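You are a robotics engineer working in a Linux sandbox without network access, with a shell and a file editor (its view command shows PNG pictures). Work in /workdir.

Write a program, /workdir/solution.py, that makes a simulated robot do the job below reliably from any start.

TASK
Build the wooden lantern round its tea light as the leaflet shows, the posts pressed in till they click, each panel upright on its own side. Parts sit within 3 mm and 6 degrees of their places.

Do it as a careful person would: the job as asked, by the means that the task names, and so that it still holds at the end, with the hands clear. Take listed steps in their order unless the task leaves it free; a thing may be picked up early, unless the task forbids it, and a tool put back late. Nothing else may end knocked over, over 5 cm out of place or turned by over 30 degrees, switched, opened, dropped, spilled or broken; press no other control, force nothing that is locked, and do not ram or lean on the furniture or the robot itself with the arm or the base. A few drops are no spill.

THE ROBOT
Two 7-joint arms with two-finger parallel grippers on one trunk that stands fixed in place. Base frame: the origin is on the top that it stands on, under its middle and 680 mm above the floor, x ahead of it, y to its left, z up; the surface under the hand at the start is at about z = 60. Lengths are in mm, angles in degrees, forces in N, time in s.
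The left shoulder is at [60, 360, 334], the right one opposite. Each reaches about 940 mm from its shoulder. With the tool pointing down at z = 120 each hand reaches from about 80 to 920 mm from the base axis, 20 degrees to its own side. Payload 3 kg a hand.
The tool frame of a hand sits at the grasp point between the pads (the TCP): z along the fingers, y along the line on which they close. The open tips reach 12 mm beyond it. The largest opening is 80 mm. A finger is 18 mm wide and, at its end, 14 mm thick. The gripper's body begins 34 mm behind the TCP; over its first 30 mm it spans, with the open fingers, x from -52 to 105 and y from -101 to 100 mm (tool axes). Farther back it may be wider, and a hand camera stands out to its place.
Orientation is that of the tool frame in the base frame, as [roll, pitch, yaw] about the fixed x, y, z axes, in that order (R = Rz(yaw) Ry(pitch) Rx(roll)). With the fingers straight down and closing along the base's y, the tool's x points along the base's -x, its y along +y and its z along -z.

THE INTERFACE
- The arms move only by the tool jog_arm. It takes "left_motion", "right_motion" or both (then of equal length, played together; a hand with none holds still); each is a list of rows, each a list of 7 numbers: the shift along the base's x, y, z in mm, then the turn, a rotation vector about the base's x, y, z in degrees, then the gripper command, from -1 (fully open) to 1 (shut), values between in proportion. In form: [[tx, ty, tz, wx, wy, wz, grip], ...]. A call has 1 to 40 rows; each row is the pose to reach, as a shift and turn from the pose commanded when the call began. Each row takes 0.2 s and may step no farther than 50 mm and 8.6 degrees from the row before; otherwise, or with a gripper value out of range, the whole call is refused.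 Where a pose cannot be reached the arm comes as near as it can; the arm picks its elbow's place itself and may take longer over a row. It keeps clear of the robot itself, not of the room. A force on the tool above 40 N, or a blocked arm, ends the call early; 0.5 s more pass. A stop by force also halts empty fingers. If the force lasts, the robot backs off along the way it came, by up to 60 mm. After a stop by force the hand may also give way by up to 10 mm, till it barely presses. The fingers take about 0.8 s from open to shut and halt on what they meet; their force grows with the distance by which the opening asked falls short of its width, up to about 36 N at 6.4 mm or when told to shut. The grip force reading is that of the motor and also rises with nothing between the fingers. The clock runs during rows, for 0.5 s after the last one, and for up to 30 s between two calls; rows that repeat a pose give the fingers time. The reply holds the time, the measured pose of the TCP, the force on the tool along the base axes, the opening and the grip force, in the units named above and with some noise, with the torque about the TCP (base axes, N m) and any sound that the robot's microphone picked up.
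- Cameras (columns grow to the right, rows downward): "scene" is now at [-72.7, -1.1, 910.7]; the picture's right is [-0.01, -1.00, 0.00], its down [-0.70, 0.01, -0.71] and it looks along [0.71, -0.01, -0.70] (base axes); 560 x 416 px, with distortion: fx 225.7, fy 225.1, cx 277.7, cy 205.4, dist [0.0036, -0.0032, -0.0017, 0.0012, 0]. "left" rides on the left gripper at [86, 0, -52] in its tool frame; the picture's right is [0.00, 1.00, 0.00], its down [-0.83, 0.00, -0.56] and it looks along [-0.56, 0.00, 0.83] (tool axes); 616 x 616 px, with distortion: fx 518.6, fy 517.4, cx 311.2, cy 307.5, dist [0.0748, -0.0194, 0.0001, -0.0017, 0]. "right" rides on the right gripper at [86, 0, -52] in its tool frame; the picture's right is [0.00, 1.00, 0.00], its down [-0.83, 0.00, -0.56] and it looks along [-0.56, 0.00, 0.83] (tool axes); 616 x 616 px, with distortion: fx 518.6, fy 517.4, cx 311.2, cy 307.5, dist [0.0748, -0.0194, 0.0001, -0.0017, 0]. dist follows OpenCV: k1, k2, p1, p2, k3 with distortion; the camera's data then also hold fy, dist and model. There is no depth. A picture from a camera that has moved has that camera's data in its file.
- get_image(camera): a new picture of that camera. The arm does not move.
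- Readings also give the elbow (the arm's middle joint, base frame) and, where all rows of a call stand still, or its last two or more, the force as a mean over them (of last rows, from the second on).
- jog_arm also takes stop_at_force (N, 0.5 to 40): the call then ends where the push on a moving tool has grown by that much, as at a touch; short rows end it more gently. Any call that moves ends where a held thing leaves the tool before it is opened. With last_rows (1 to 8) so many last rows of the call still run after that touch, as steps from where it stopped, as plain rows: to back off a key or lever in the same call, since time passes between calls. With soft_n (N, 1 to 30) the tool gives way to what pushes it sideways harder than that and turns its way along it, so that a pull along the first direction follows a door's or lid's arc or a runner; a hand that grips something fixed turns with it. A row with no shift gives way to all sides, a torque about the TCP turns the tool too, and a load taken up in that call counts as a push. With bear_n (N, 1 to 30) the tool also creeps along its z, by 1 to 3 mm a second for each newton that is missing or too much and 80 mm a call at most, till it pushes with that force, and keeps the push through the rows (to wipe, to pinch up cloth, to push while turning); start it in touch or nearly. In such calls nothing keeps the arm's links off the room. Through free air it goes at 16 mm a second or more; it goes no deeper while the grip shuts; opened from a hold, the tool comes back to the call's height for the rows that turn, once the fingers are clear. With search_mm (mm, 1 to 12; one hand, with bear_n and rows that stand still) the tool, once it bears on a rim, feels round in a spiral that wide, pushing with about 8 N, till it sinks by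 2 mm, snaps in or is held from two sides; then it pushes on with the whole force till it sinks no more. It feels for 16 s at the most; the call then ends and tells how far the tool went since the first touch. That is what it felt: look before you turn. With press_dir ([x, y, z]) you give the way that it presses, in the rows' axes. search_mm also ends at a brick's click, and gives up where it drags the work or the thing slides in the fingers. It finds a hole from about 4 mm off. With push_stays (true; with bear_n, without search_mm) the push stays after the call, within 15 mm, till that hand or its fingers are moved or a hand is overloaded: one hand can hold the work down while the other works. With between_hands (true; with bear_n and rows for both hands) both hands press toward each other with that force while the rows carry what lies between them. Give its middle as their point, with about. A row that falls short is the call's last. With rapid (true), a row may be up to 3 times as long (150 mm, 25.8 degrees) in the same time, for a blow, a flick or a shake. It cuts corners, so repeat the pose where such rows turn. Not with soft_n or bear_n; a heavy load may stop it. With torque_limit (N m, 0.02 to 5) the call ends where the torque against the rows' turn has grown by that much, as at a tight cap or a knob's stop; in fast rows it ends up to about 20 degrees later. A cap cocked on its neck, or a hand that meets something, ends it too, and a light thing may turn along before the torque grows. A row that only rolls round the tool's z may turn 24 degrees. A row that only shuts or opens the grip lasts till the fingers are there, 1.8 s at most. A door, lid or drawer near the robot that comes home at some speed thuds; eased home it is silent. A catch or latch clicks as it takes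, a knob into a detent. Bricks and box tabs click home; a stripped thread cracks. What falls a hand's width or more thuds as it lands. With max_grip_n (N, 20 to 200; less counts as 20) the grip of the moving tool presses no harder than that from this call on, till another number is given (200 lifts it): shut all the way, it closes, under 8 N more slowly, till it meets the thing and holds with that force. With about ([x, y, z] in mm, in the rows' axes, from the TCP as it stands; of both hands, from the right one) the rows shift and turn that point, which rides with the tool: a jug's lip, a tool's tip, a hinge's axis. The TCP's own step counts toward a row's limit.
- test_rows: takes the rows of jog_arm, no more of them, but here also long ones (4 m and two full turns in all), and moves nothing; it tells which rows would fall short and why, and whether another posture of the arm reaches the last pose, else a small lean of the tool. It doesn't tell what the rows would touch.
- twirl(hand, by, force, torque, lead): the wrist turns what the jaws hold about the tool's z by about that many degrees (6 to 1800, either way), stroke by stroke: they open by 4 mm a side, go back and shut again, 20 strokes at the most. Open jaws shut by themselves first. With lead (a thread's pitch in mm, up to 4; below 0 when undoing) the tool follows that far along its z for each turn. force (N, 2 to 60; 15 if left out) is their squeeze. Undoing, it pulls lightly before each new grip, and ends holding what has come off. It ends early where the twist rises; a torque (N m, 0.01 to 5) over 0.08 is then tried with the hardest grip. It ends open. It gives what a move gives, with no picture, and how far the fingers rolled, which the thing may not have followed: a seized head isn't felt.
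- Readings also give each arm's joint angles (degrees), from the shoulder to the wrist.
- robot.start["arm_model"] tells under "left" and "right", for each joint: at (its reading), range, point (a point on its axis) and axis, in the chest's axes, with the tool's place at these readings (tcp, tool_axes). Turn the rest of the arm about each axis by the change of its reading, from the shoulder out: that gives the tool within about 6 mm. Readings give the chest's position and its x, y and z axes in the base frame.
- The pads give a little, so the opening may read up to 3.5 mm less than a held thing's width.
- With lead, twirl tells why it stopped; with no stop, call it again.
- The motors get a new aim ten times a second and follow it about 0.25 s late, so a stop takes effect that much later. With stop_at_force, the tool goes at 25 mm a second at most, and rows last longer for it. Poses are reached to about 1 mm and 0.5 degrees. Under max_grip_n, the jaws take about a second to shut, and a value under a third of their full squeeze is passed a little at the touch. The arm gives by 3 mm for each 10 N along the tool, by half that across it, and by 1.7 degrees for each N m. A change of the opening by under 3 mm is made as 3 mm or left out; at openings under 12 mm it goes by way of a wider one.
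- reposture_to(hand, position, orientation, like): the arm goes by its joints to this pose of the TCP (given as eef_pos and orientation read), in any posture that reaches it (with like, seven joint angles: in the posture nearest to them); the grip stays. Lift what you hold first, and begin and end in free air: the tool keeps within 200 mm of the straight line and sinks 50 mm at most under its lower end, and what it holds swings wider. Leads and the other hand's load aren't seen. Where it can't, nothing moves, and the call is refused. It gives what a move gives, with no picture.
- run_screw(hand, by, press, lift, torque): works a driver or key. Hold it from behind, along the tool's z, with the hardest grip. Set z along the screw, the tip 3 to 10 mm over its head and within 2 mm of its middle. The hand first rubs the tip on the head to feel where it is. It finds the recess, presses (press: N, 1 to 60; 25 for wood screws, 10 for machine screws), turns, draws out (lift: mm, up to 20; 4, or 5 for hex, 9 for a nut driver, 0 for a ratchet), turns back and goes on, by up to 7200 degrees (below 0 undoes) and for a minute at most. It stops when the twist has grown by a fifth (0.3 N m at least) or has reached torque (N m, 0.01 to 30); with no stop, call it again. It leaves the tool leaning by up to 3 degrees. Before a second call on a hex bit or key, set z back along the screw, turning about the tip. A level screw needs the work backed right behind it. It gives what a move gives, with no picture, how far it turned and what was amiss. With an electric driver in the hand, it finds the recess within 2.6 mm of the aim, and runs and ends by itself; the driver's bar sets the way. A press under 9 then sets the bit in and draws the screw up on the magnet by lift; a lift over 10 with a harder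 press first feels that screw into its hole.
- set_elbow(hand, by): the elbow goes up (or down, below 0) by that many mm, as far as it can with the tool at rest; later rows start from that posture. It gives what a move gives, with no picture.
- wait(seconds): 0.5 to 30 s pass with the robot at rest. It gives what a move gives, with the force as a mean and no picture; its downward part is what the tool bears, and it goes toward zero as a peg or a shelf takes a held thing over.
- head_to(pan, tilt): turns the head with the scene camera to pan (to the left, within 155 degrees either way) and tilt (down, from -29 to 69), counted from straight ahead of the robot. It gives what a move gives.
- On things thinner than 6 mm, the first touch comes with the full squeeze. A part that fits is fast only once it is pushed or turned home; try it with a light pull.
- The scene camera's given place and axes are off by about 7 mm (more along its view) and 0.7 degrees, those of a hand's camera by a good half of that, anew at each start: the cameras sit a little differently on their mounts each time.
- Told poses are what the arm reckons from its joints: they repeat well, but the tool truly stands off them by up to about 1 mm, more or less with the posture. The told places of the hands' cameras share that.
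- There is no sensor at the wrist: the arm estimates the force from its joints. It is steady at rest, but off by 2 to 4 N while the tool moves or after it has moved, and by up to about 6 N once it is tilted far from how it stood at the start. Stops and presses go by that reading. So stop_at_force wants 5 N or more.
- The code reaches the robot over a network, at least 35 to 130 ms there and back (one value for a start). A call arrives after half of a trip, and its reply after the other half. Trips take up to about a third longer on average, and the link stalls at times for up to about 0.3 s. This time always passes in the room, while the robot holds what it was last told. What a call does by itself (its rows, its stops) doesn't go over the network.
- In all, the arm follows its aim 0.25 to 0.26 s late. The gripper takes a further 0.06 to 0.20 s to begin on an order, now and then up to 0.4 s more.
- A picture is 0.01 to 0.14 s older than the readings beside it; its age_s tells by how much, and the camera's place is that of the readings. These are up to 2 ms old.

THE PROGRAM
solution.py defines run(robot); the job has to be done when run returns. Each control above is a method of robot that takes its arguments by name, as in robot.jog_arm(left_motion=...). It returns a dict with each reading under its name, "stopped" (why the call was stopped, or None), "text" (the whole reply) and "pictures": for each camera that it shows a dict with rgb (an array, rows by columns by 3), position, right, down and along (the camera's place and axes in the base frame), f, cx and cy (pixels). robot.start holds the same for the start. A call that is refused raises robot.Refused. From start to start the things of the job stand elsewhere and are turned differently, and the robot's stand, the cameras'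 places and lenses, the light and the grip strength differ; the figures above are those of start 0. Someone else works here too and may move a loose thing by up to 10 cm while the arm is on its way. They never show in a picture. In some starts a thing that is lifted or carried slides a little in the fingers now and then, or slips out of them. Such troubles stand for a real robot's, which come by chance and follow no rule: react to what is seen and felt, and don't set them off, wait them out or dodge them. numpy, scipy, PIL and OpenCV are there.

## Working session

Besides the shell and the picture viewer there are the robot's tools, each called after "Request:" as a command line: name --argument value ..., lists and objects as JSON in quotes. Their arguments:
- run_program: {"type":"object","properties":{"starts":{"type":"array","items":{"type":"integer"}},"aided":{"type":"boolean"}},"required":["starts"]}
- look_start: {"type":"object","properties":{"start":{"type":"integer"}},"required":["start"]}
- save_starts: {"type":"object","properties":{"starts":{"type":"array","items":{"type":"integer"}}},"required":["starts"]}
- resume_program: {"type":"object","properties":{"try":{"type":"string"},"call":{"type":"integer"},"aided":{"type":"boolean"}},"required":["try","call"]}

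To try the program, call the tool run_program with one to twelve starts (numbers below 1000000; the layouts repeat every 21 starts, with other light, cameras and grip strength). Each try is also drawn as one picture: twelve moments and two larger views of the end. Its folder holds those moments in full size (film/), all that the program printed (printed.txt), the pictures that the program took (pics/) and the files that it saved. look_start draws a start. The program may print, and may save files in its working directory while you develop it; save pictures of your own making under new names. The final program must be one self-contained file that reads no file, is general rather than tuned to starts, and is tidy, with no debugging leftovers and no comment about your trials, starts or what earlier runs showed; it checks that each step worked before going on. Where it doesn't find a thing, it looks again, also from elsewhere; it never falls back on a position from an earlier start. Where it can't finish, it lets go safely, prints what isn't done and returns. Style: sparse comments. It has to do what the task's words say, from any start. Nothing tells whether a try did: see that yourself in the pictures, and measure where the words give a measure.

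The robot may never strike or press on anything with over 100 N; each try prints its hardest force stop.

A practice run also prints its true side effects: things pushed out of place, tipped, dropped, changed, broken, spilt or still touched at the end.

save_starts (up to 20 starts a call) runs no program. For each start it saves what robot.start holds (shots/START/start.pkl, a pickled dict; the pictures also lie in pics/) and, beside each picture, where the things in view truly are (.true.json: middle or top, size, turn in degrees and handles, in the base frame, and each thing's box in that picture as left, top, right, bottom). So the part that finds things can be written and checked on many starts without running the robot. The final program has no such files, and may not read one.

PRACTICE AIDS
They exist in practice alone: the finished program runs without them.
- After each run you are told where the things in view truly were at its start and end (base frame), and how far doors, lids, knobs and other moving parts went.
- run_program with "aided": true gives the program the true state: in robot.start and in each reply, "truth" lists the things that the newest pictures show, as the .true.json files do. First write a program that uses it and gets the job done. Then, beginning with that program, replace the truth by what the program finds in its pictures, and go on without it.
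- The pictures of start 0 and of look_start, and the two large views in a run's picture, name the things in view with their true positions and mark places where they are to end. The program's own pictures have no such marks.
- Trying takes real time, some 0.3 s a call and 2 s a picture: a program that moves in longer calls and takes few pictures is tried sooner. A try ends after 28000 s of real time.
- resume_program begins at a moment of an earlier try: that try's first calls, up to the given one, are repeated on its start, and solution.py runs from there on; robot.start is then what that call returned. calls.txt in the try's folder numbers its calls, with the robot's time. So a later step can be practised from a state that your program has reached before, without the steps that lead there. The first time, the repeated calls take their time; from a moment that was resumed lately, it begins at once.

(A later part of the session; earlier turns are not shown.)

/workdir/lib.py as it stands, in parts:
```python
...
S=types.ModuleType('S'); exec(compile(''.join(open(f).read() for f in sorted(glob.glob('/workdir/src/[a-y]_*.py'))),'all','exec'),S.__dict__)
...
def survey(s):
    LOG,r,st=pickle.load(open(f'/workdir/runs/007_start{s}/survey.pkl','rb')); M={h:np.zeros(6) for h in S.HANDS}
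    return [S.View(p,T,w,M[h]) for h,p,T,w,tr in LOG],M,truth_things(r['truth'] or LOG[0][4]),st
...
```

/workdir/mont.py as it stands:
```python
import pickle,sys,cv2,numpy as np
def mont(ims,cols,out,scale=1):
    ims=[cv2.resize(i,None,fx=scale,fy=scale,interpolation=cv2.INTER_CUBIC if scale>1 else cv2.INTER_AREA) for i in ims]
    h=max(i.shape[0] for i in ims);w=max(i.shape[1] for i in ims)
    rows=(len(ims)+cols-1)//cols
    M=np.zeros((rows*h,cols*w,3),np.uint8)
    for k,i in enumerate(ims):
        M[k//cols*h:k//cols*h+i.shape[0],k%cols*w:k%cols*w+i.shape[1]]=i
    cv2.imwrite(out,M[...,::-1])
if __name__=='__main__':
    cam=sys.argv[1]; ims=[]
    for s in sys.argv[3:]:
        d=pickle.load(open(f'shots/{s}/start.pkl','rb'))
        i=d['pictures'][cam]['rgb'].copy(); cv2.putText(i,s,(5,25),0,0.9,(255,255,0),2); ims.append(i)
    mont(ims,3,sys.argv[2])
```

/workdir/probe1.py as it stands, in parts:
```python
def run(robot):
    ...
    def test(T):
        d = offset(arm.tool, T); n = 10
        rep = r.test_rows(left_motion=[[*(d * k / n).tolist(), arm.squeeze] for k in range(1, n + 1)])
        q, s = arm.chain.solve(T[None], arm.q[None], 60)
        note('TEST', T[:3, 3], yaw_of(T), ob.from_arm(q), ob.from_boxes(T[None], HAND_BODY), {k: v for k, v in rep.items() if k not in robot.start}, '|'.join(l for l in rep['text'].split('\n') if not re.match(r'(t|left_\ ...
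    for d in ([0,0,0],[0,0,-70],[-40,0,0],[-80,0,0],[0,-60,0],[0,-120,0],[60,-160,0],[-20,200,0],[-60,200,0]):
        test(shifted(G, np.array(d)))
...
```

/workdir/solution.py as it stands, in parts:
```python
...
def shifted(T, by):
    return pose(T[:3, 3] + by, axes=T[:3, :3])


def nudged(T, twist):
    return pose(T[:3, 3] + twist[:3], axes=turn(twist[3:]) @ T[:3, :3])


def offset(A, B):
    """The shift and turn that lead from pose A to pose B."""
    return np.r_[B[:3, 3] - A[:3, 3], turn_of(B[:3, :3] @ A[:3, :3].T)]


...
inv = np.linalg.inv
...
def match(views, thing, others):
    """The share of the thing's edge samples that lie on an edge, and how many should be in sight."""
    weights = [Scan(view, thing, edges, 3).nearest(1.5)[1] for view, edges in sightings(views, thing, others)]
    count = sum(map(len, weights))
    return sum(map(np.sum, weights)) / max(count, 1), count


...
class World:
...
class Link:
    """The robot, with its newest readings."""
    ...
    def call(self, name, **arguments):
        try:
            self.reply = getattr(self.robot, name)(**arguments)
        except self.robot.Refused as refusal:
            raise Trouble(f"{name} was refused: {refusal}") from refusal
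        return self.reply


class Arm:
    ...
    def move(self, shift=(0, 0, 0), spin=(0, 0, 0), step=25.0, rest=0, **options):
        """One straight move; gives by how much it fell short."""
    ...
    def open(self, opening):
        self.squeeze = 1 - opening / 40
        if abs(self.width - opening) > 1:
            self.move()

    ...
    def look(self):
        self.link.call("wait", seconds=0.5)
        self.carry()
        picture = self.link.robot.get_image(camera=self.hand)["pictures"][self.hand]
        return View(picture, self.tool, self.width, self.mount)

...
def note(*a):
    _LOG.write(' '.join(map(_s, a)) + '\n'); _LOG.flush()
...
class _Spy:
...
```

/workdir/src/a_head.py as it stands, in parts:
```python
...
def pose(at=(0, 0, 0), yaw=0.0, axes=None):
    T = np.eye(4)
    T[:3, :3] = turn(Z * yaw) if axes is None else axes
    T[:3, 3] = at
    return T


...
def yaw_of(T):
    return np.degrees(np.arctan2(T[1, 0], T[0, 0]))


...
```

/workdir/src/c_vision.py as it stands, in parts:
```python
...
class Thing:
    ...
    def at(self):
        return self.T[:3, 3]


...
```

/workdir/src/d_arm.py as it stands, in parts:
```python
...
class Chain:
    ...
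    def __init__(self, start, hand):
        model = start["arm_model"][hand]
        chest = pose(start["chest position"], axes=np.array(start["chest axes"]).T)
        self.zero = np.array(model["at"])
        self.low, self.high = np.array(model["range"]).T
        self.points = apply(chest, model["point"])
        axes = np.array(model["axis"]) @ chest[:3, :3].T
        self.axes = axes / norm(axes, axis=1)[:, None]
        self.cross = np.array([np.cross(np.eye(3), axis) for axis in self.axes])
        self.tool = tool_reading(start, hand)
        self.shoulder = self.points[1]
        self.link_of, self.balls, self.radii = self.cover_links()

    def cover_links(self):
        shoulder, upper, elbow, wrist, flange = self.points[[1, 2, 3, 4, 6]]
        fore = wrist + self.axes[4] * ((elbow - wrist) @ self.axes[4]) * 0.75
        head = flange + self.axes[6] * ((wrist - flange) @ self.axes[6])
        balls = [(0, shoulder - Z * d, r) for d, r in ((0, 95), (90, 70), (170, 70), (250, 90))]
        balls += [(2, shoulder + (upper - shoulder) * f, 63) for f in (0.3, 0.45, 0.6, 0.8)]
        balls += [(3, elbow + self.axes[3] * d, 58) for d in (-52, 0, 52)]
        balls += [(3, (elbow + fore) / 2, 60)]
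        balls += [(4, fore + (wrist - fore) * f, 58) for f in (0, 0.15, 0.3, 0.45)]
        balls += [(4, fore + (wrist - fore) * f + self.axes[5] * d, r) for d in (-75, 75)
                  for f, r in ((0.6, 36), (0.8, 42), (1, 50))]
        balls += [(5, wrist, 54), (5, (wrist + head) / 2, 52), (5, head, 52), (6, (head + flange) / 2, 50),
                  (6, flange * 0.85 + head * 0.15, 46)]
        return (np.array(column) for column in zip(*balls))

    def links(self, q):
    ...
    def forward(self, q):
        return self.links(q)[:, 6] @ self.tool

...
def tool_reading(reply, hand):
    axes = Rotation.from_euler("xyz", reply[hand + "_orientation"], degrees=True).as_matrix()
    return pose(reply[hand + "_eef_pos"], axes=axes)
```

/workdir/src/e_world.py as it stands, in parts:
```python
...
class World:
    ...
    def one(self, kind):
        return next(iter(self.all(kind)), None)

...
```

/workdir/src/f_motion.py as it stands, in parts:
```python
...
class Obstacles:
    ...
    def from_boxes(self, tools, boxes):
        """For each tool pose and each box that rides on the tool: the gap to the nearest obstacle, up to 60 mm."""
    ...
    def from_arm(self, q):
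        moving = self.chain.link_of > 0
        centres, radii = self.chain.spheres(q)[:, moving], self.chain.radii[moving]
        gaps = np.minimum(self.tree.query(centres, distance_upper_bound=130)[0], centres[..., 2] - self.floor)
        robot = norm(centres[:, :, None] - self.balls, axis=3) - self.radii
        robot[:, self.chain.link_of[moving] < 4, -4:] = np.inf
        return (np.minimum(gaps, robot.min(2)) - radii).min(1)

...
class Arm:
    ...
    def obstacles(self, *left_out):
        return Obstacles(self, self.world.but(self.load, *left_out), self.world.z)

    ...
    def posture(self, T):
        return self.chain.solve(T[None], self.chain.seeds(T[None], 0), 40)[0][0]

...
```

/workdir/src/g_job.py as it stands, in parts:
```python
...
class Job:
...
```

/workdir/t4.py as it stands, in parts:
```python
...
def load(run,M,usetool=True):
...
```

View /workdir/runs/010_start5/film.png

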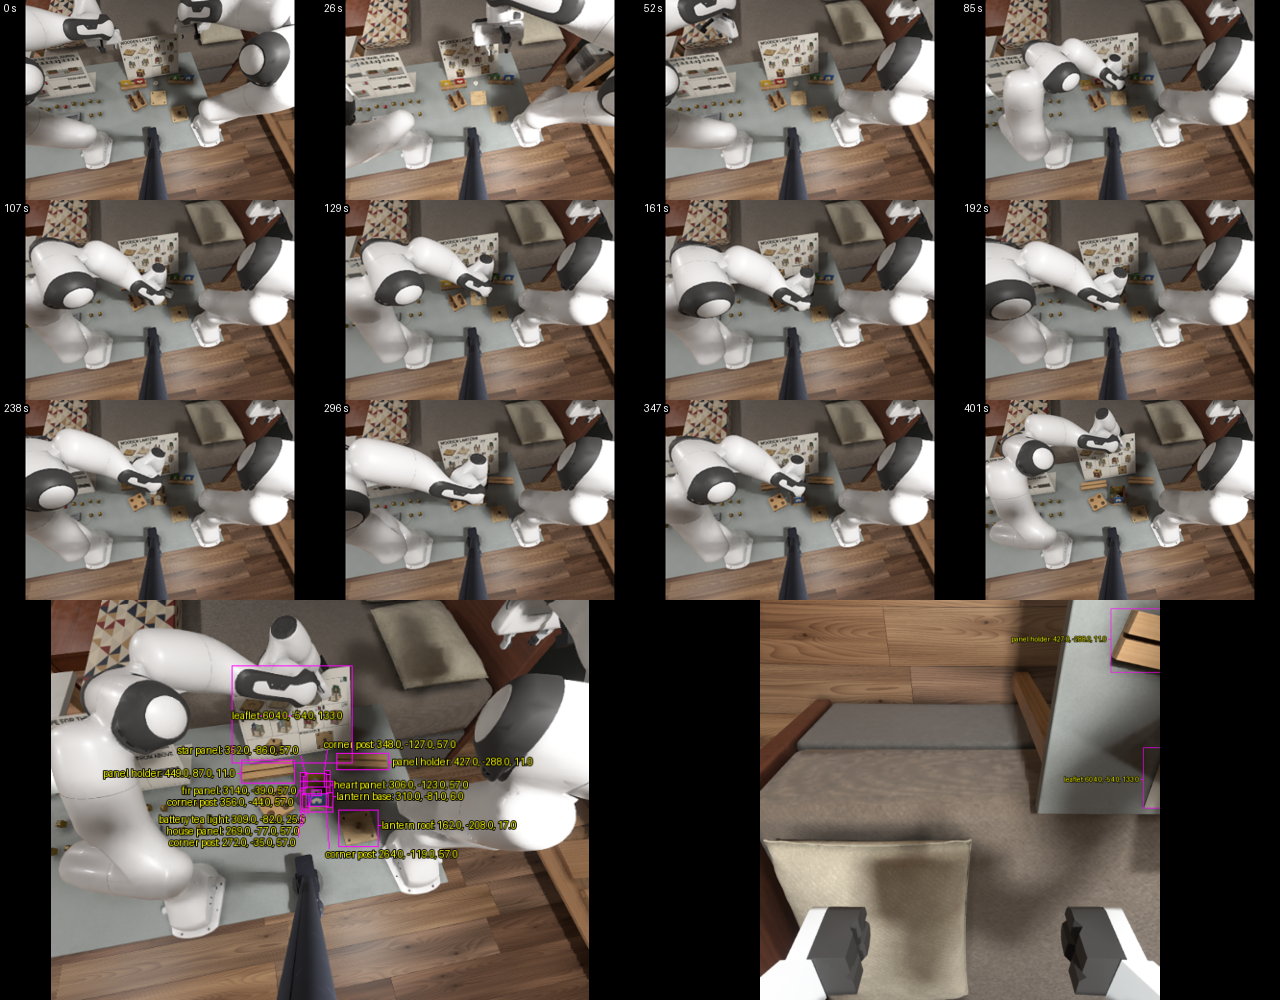

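```bash
cd /workdir && python - <<'EOF'
import re
s=open('src/d_arm.py').read()
s=s.replace('''        self.tool = tool_reading(start, hand)
''','''        self.tool = inv(self.links(np.array([start[hand + "_joint angles"]]))[0, 6]) @ tool_reading(start, hand)
''')
open('src/d_arm.py','w').write(s)
p=open('probe1.py').read()
p=p.replace(", {k: v for k, v in rep.items() if k not in robot.start}, '|'.join(l for l in rep['text'].split('\\n') if not re.match(r'(t|left_\\w+|right_\\w+|left_joint angles|right_joint angles|chest position|chest axes|head pan, tilt|truth):', l))[:420])", ")")
open('probe1.py','w').write(p)
EOF
grep -n "TEST" probe1.py; cat src/[a-z]_*.py probe1.py > solution.py
```

```text
15:        note('TEST', T[:3, 3], yaw_of(T), ob.from_arm(q), ob.from_boxes(T[None], HAND_BODY))
```

Request:
resume_program --try "009_start5" --call 346

```text
start 5: the program ran to its end; ended at 395 s after 12 calls; force stops 0; side effects: none; picture: runs/011_start5/film.png
truly, at the start (base frame, mm): lantern base middle [308.0, -84.0, 6.0], turned 84.0 degrees; battery tea light middle [437.0, -86.0, 18.0], turned 117.0 degrees; fir panel middle [438.0, -237.0, 49.0], turned -102.0 degrees; house panel middle [416.0, -339.0, 49.0], turned -102.0 degrees; star panel middle [450.0, 139.0, 49.0], turned -91.0 degrees; heart panel middle [449.0, 35.0, 49.0], turned -91.0 degrees; lantern roof middle [162.0, -208.0, 17.0], turned 91.0 degrees; corner post middle [261.0, 93.0, 58.0], turned -70.0 degrees; corner post middle [318.0, 113.0, 58.0], turned -70.0 degrees; corner post middle [282.0, 36.0, 58.0], turned -70.0 degrees; corner post middle [339.0, 57.0, 58.0], turned -70.0 degrees; panel holder middle [450.0, 87.0, 11.0], turned -91.0 degrees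; panel holder middle [427.0, -288.0, 11.0], turned -102.0 degrees; leaflet middle [604.0, -79.0, 133.0], turned -88.0 degrees; letter t type middle [355.0, 360.0, 12.0], turned -97.0 degrees; post holder middle [300.0, 75.0, 11.0], turned -70.0 degrees
truly, at the end (base frame, mm): lantern base middle [310.0, -81.0, 6.0], turned 84.0 degrees; battery tea light middle [309.0, -82.0, 25.0], turned 54.0 degrees; fir panel middle [314.0, -39.0, 57.0], turned 174.0 degrees; house panel middle [269.0, -77.0, 57.0], turned -96.0 degrees; star panel middle [352.0, -86.0, 57.0], turned -96.0 degrees; heart panel middle [306.0, -123.0, 57.0], turned 174.0 degrees; lantern roof middle [162.0, -208.0, 17.0], turned 91.0 degrees; corner post middle [356.0, -44.0, 57.0], turned -96.0 degrees; corner post middle [272.0, -35.0, 57.0], turned -96.0 degrees; corner post middle [264.0, -119.0, 57.0], turned -96.0 degrees; corner post middle [348.0, -127.0, 57.0], turned -96.0 degrees; panel holder middle [427.0, -288.0, 11.0], turned -102.0 degrees; post holder middle [300.0, 75.0, 11.0], turned -70.0 degrees; panel holder middle [449.0, 87.0, 11.0], turned -91.0 degrees; leaflet middle [604.0, -79.0, 133.0], turned -88.0 degrees
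```

```bash
cd /workdir && grep -v KEYS runs/011_start5/log.txt | cut -c1-330
```

```text
chain check [ 306.4 -122.9  217.5] [ 306.4 -122.9  217.5] [  57.4    7.6    5.6  127.1   -0.8   45.4 -122.4]
goal [ 160.64 -208.01   92.52] 90.94 [38.91] [[34.96 40.12]]
    TEXT left hand would fall short: row 10 (row 10: the arm would meet the other arm; short by 14.0 mm and 7.0 degrees; no clear posture reaches the last pose from here; it does with the tool turned by [0.0, 15.0, 0.0] degrees about the base axes)
TEST [ 160.64 -208.01   92.52] 90.94 [35.85] [[34.96 40.12]]
    TEXT every row is in reach
TEST [ 160.64 -208.01   22.52] 90.94 [23.63] [[27.48 33.03]]
    TEXT left hand would fall short: row 9, 10 (row 9: the arm would meet the other arm; short by 24.0 mm and 10.0 degrees; no clear posture reaches the last pose from here; it does with the tool turned by [0.0, 15.0, 0.0] degrees about the base axes)
TEST [ 120.64 -208.01   92.52] 90.94 [10.34] [[35.55 22.52]]
    TEXT left hand would fall short: row 8, 9, 10 (row 8: the arm would meet the other arm; short by 25.0 mm and 9.0 degrees; no clear posture reaches the last pose from here; it does with the tool turned by [-10.0, -11.0, 0.0] degrees about the base axes)
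TEST [  80.64 -208.01   92.52] 90.94 [-11.33] [[36.14 17.53]]
    TEXT left hand would fall short: row 8, 9, 10 (row 8: the arm would meet the other arm; short by 15.0 mm and 6.0 degrees; no clear posture reaches the last pose from here)
TEST [ 160.64 -268.01   92.52] 90.94 [-6.01] [[-18.43   3.22]]
    TEXT left hand would fall short: row 7, 8, 9, 10 (row 7: the arm would meet the other arm; short by 13.0 mm and 5.0 degrees; no clear posture reaches the last pose from here)
TEST [ 160.64 -328.01   92.52] 90.94 [-35.67] [[-70.   -5.5]]
    TEXT left hand would fall short: row 8, 9, 10 (row 8: the arm would meet the other arm; short by 22.0 mm and 7.0 degrees; no clear posture reaches the last pose from here)
TEST [ 220.64 -368.01   92.52] 90.94 [-50.81] [[-17.73  49.01]]
    TEXT every row is in reach
TEST [140.64  -8.01  92.52] 90.94 [9.42] [[-16.37  56.35]]
    TEXT left hand would fall short: row 10 (row 10: the arm would meet the robot's body; short by 12.0 mm and 4.0 degrees; no clear posture reaches the last pose from here; it does with the tool turned by [0.0, 15.0, 0.0] degrees about the base axes)
TEST [100.64  -8.01  92.52] 90.94 [-4.89] [[-55.    17.64]]
  #10 reposture_to REFUSED it found no way there; nothing moved
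no 0 [38.91] [[34.96 40.12]]
  #11 t395.1 rep l [ 175.66 -207.8    92.52] -> [ 175.6 -208.5   92.6] F [1.4 1.4 1.8] w 46.00 0.10 0.30 
went 15 [ 46.04  31.47  31.97 119.71 -27.82  36.12   8.08] [ 46.2  31.7  31.9 119.4 -27.8  36.4   8.3] [47.63] [[35.75 49.13]]
```

```bash
cd /workdir && cat > probe2.py <<'EOF'

def run(robot):
    r = _Spy(robot); link = Link(r); w = World()
    left, right = Arm(link, 'left', w), Arm(link, 'right', w); left.other, right.other = right, left
    arm = left; arm.squeeze = 1.0
    T0 = arm.tool
    def rows(*tw): link.call('jog_arm', left_motion=[[*np.array(t, float).tolist(), 1.0] for t in tw])
    rng = np.random.default_rng(0)
    for k in range(5):
        goal = nudged(T0, np.r_[rng.uniform(-1, 1, 2), 0, rng.uniform(-.3, .3, 3)])
        for i in range(3):
            m = offset(arm.tool, goal)
            rows(m + [2, 2, 10, .5, .5, .5], m + [0, 0, 8, 0, 0, 0], m + [0, 0, 4, 0, 0, 0], m)
            note('res', k, i, offset(arm.tool, goal))
    goal = shifted(T0, np.array([1.0, 1.0, 0]))
    for i in range(2):
        m = offset(arm.tool, goal); rows(m + [2, 2, 10, .5, .5, .5], m + [0, 0, 8, 0, 0, 0], m + [0, 0, 4, 0, 0, 0], m)
    arm.move(-Z * 4, step=2)
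    note('on rim', offset(T0, arm.tool), arm.force)
    link.call('jog_arm', left_motion=[[0, 0, 0, 0, 0, 0, 1.0]] * 3, bear_n=15, search_mm=3, press_dir=[0, 0, -1])
    note('searched', offset(T0, arm.tool), arm.force); arm.look()
    link.call('jog_arm', left_motion=[[0, 0, 0, 0, 0, 0, 1.0]] * 15, bear_n=30, press_dir=[0, 0, -1])
    note('pressed', offset(T0, arm.tool), arm.force); arm.look()
EOF
cat src/[a-z]_*.py probe2.py > solution.py
```

```text
(no output)
```

Request:
resume_program --try "009_start3" --call 92 --aided true

```text
start 3: the program ran to its end; ended at 163 s after 24 calls; force stops 0; side effects: wj post is still touched; picture: runs/012_start3/film.png
truly, at the start (base frame, mm): lantern base middle [197.0, -19.0, 6.0], turned -132.0 degrees; battery tea light middle [402.0, -55.0, 18.0], turned -21.0 degrees; fir panel middle [423.0, -222.0, 49.0], turned -122.0 degrees; house panel middle [367.0, -310.0, 49.0], turned -122.0 degrees; star panel middle [367.0, 234.0, 49.0], turned -83.0 degrees; heart panel middle [379.0, 131.0, 49.0], turned -83.0 degrees; lantern roof middle [218.0, -228.0, 17.0], turned -103.0 degrees; corner post middle [166.0, 205.0, 58.0], turned -101.0 degrees; corner post middle [225.0, 194.0, 58.0], turned -101.0 degrees; corner post middle [155.0, 146.0, 58.0], turned -101.0 degrees; corner post middle [214.0, 135.0, 58.0], turned -101.0 degrees; panel holder middle [373.0, 183.0, 11.0], turned -83.0 degrees; letter t type middle [355.0, 360.0, 12.0], turned -97.0 degrees; leaflet middle [609.0, -70.0, 133.0], turned -90.0 degrees; brass heart middle [367.0, 420.0, 12.0], turned -86.0 degrees; letter e type middle [255.0, 350.0, 12.0], turned -81.0 degrees
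truly, at the end (base frame, mm): lantern base middle [197.0, -20.0, 6.0], turned -132.0 degrees; battery tea light middle [197.0, -21.0, 25.0], turned -27.0 degrees; fir panel middle [423.0, -222.0, 49.0], turned -122.0 degrees; house panel middle [367.0, -310.0, 49.0], turned -122.0 degrees; star panel middle [367.0, 234.0, 49.0], turned -83.0 degrees; lantern roof middle [218.0, -228.0, 17.0], turned -103.0 degrees; corner post middle [166.0, 205.0, 58.0], turned -101.0 degrees; corner post middle [225.0, 194.0, 58.0], turned -101.0 degrees; corner post middle [155.0, 146.0, 58.0], turned -101.0 degrees; corner post middle [193.0, 39.0, 57.0], turned -132.0 degrees; post holder middle [190.0, 170.0, 11.0], turned -101.0 degrees; panel holder middle [373.0, 183.0, 11.0], turned -83.0 degrees; letter e type middle [255.0, 350.0, 12.0], turned -81.0 degrees; letter t type middle [355.0, 360.0, 12.0], turned -97.0 degrees; panel holder middle [395.0, -266.0, 11.0], turned -122.0 degrees; letter k type middle [255.0, 410.0, 12.0], turned -88.0 degrees
```

```bash
cd /workdir && grep "^res" runs/012_start3/log.txt; grep -v "KEYS\|^res" runs/012_start3/log.txt | tail -22 | cut -c1-330
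```

```text
res 0 0 [ 0.07  0.04  0.   -0.21 -0.22 -0.21]
res 0 1 [ 0.17 -0.16 -0.3   0.07  0.35  0.19]
res 0 2 [-0.13  0.04  0.5   0.12  0.02 -0.06]
res 1 0 [-0.07  0.41 -0.3  -0.39 -0.04 -0.14]
res 1 1 [-0.27 -0.19  0.3   0.06 -0.44 -0.09]
res 1 2 [ 0.43 -0.29  0.1  -0.12 -0.01  0.26]
res 2 0 [ 0.13  0.41  0.    0.09  0.23 -0.11]
res 2 1 [ 0.03  0.01 -0.1   0.09  0.23 -0.11]
res 2 2 [ 0.23  0.01  0.    0.02 -0.24 -0.06]
res 3 0 [-0.55 -0.17  0.   -0.1  -0.    0.25]
res 3 1 [ 0.65  0.23 -0.3  -0.04 -0.06  0.1 ]
res 3 2 [-0.35 -0.17  0.    0.03  0.01 -0.4 ]
res 4 0 [-0.14 -0.05  0.2   0.1  -0.04  0.22]
res 4 1 [-0.24  0.25 -0.3  -0.16  0.19 -0.08]
res 4 2 [0.36 0.05 0.2  0.37 0.12 0.37]
      TRUE corner post 193 38 68 -133 0
  #16 t148.6 jog l [2.3  1.8  0.2  0.26 0.03 0.3  1.  ] -> [196.   41.  103.4] F [-1.1 -0.2  2.9] w 18.10 40.90  
      TRUE corner post 196 41 69 -132 1
  #17 t150.0 jog l [-0.2  -0.1   0.2  -0.27 -0.3  -0.1   1.  ] -> [195.9  41.1 103.9] F [-2.4 -1.   2.1] w 18.10 41.50  
      TRUE corner post 196 41 69 -132 0
  #18 t151.0 jog l [-0. -0. -4.  0.  0.  0.  1.] -> [196.2  41.   99.8] F [-2.6 -1.7  3.2] w 18.10 41.20  
      TRUE corner post 196 40 65 -132 0
on rim [ 1.4   1.1  -3.8   0.06 -0.19  0.1 ] [-2.6 -1.7  3.2]
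  #19 t157.3 jog l [0. 0. 0. 0. 0. 0. 1.] -> [192.6  40.5  92.1] F [-3.2 -2.3  3. ] w 18.10 40.90  stopped in row 3 (left hand): it sank and bears again, or is held from two sides; the commanded pose is now the measured one
    TEXT the left tool went since the first touch: [-3.7, 0.0, -7.9]
    TEXT heard: snap
    TEXT stopped in row 3 (left hand): it sank and bears again, or is held from two sides; the commanded pose is now the measured one
      TRUE battery tea light 196 -20 25 -27 0
      TRUE corner post 192 40 57 -132 0
searched [ -2.2    0.6  -11.5   -0.13  -0.02   0.05] [-3.2 -2.3  3. ]
  #22 t162.1 jog l [0. 0. 0. 0. 0. 0. 1.] -> [193.4  39.8  91.7] F [-6.3  2.2 28.3] w 18.10 41.10  
      TRUE lantern base 196 -20 6 -132 0
      TRUE battery tea light 197 -20 25 -27 0
      TRUE corner post 193 39 57 -132 0
pressed [ -1.4   -0.1  -11.9   -0.13  -0.02  -0.15] [-6.3  2.2 28.3]
      TRUE lantern base 197 -20 6 -132 0
      TRUE battery tea light 197 -21 25 -27 0
```

```bash
cd /workdir && python - <<'EOF'
s=open('src/d_arm.py').read()
s=s.replace('''        balls = [(0, shoulder - Z * d, r) for d, r in ((0, 95), (90, 70), (170, 70), (250, 90))]
''','''        balls = [(0, shoulder - Z * d, r) for d, r in ((0, 85), (90, 75), (170, 70), (250, 90))]
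        balls += [(1, shoulder + self.axes[1] * d, 68) for d in (-75, 75)]
''')
open('src/d_arm.py','w').write(s)
EOF
cat > off.py <<'EOF'
from lib import *
S.note=lambda *a:None; S.keep=lambda *a:None
class Fake:
    Refused=RuntimeError
    def __init__(s,st): s.start=dict(st)
def setq(job,arm,q):
    T=arm.chain.forward(np.array(q)[None])[0]; r=job.link.reply
    r[arm.hand+'_joint angles']=list(q); r[arm.hand+'_eef_pos']=list(T[:3,3]); r[arm.hand+'_orientation']=list(S.Rotation.from_matrix(T[:3,:3]).as_euler('xyz',degrees=True))
def mkjob(s):
    views,M,things,st=survey(s)
    job=S.Job(Fake(st))
    for arm in job.arms: setq(job,arm,arm.posture(S.pose([412,arm.side*607,480],axes=S.DOWN)))
    job.world.things=things; job.lantern=job.world.one('base'); job.world.z=job.lantern.at[2]
    return job
if __name__=='__main__':
    job=mkjob(5); arm=job.arms[0]; ob=arm.obstacles()
    print(job.arms[1].q)
    for q in ([47.18,31.19,32.2,120.27,-27.93,35.89,9.66],[46.04,31.47,31.97,119.71,-27.82,36.12,8.08],[49.1,59.45,33.43,73.86,-21.46,50.98,-65.73]):
        q=np.array([q]); print(arm.chain.forward(q)[0][:3,3], ob.from_arm(q), ob.from_boxes(arm.chain.forward(q),S.HAND_BODY))
    for s in (0,2,15,17,20):
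        job=mkjob(s); print(s,[(t.kind,*t.at[:2].round().astype(int).tolist(),round(S.yaw_of(t.T))) for t in job.world.things])
EOF
python off.py
```

```text
[-35.05 -23.39   0.01 121.06   0.05  82.28 -35.07]
[ 161.25 -207.58   92.75] [-6.96] [[35.38 40.78]]
[ 176.25 -207.36   92.73] [1.57] [[36.42 49.96]]
[ 263.42 -369.29   85.99] [-0.01] [[56.15 43.86]]
0 [('base', 876, 58, 86), ('tea light', 664, -14, 26), ('fir', 622, 153, 96), ('house', 612, 257, 96), ('star', 663, -257, 111), ('heart', 625, -160, 111), ('roof', 841, 255, -40), ('post', 838, -247, 93), ('post', 778, -250, 93), ('post', 835, -187, 93), ('post', 775, -190, 93)]
2 [('base', 776, 89, -64), ('tea light', 641, 2, -134), ('fir', 624, 174, 98), ('house', 610, 278, 98), ('star', 601, -218, 87), ('heart', 607, -114, 87), ('roof', 832, 257, -157), ('post', 802, -242, 103), ('post', 744, -255, 103), ('post', 789, -183, 103), ('post', 730, -197, 103)]
15 [('base', 859, -31, 79), ('tea light', 725, -9, -178), ('fir', 638, 79, 95), ('house', 628, 182, 95), ('star', 669, -223, 105), ('heart', 642, -122, 105), ('roof', 814, 223, 179), ('post', 844, -232, 91), ('post', 784, -234, 91), ('post', 842, -172, 91), ('post', 782, -174, 91)]
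17 [('base', 856, 55, 142), ('tea light', 644, 31, 56), ('fir', 631, 144, 86), ('house', 638, 248, 86), ('star', 632, -233, 91), ('heart', 630, -129, 91), ('roof', 835, 289, -99), ('post', 787, -173, 106), ('post', 730, -191, 106), ('post', 770, -116, 106), ('post', 713, -133, 106)]
20 [('base', 851, -40, 44), ('tea light', 815, 112, -16), ('fir', 635, 216, 101), ('house', 615, 318, 101), ('star', 602, -190, 89), ('heart', 604, -86, 89), ('roof', 831, 254, 157), ('post', 782, -239, 86), ('post', 722, -235, 86), ('post', 787, -179, 86), ('post', 727, -175, 86)]
```

```bash
cd /workdir && python - <<'EOF'
import json,glob,collections,numpy as np
L=collections.defaultdict(set); names=collections.defaultdict(set)
for s in range(21):
    for f in glob.glob(f'shots/{s}/**/*.true.json',recursive=True):
        d=json.load(open(f)); d=d if isinstance(d,list) else d.get('things',d)
        for t in d:
            if t['name']=='leaflet' and abs(t['centre'][1])>400: L[s].add((*map(int,t['centre']),int(t['yaw']),*map(int,t['size'])))
            elif not any(k in t['name'] for k in ('panel','post','lantern','tea','leaflet')): names[s in (0,2,15,17,20)].add((t['name'],*map(int,t['centre']),int(t['foot_top_z'][1])))
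for s in L: print(s,L[s])
for k,v in names.items():
    print(k,sorted(v,key=lambda t:abs(t[2]))[:8], 'tallest',sorted(v,key=lambda t:-t[4])[:4])
EOF
```

```text
0 {(506, -650, 193, 90, 420, 193, 265)}
7 {(544, 600, 133, -90, 420, 193, 265)}
11 {(544, 600, 133, -90, 420, 193, 265)}
20 {(506, -650, 193, 90, 420, 193, 265)}
True [('letter t type', 695, -410, 72, 83), ('brass heart', 683, -470, 72, 83), ('letter a type', 683, -590, 72, 83), ('foiled travel journal', 485, -940, 67, 74)] tallest [('letter t type', 695, -410, 72, 83), ('letter a type', 683, -590, 72, 83), ('brass heart', 683, -470, 72, 83), ('foiled travel journal', 485, -940, 67, 74)]
False [('letter e type', 255, 350, 12, 23), ('letter t type', 355, 360, 12, 23), ('brass heart', 367, 420, 12, 23)] tallest [('letter e type', 255, 350, 12, 23), ('brass heart', 367, 420, 12, 23), ('letter t type', 355, 360, 12, 23)]
```

```bash
cd /workdir && grep -h "KEYS" runs/009_start*/log.txt runs/012_start3/log.txt | cut -c1-160 | sort | uniq -c | sort -rn | head; grep -h "^pick" runs/009_start{1,4,5}/log.txt | awk '{k=$2; if($2=="tea"){b=$4;s=$5}else{b=$3;s=$4}; print k,b,s}' | sort | awk '{a[$1" "$2]=a[$1" "$2]" "$3} END{for(k in a)print k,a[k]}' | sort; grep -h "^lantern" runs/009_start{1,4,5}/log.txt | sed 's/.*(//' | tr -d ')' | tr '\n' ';' | cut -c1-900
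```

```text
      7     KEYS {'taken': ''}
      3     KEYS {'heard': 'snap'}
      1     KEYS {'the left tool went since the first touch': [-3.7, 0.0, -7.9], 'right_mean force': [0.94, 0.07, -1.79], 'stopped in row 3 (left hand)': 'it sank and b
      1     KEYS {'right_mean force': [2.06, 0.87, -0.5], 'left_mean force': [-2.93, -0.7, -0.5]}
      1     KEYS {'right_mean force': [0.39, 0.42, 0.46], 'left_mean force': [-0.37, -0.07, -0.41]}
      1     KEYS {'right_mean force': [-0.98, 1.45, -0.97], 'left_mean force': [-2.64, 0.31, 1.38]}
      1     KEYS {'left_mean force': [1.59, -0.88, -0.14], 'right_mean force': [-0.05, -0.12, 0.22]}
      1     KEYS {'left_mean force': [1.19, 1.6, 0.57], 'right_mean force': [0.42, 0.32, 0.61]}
      1     KEYS {'left_mean force': [0.49, 1.26, 2.75], 'right_mean force': [-1.24, -0.68, -0.03]}
      1     KEYS {"right joints allow a turn about the tool's z of": [110.0, -230.0], "left joints allow a turn about the tool's z of": [230.0, -100.0]}
fir 28  0.84 0.88 0.90
fir 70  0.94 0.94 0.95
heart 28  0.80 0.85
heart 70  0.91 0.96
house 28  0.87 0.88 0.91
house 70  0.89 0.94 0.97
post 28  0.82 0.83 0.83 0.85 0.86 0.88 0.88 0.89 0.89 0.89 0.90 0.92
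post 70  0.65 0.81 0.82 0.83 0.83 0.84 0.88 0.88 0.89 0.90 0.91 0.93
roof 28  0.75
roof 70  0.85
star 28  0.90 0.92 0.94
star 70  0.94 0.94 0.98
tea 28  0.62 0.81 0.86
tea 70  0.73 0.87 0.92
0.76, 155;0.66, 116;0.66, 107;0.73, 227;0.73, 216;0.73, 204;0.80, 296;0.77, 235;0.78, 213;0.86, 387;0.84, 309;0.81, 285;0.89, 211;0.89, 150;0.89, 131;0.87, 544;0.87, 527;0.86, 516;0.86, 546;0.87, 523;0.85, 498;0.82, 568;0.85, 539;0.84, 517;0.80, 146;0.77, 108;0.78, 103;0.85, 159;0.81, 120;0.77, 111;0.90, 237;0.90, 162;0.91, 139;0.90, 379;0.89, 301;0.86, 270;0.90, 443;0.88, 366;0.86, 330;0.89, 547;0.90, 525;0.90, 510;0.92, 552;0.92, 526;0.91, 513;0.86, 571;0.86, 571;0.87, 558;0.84, 579;0.84, 546;0.85, 527;0.82, 156;0.74, 134;0.75, 124;0.76, 163;0.73, 141;0.72, 135;0.76, 227;0.75, 171;0.75, 153;0.79, 248;0.78, 197;0.79, 175;0.82, 333;0.82, 250;0.85, 223;0.87, 546;0.88, 525;0.87, 507;0.82, 560;0.84, 529;0.83, 516;0.83, 574;0.83, 541;0.82, 533;0.75, 577;0.76, 546;0.75, 534;
```

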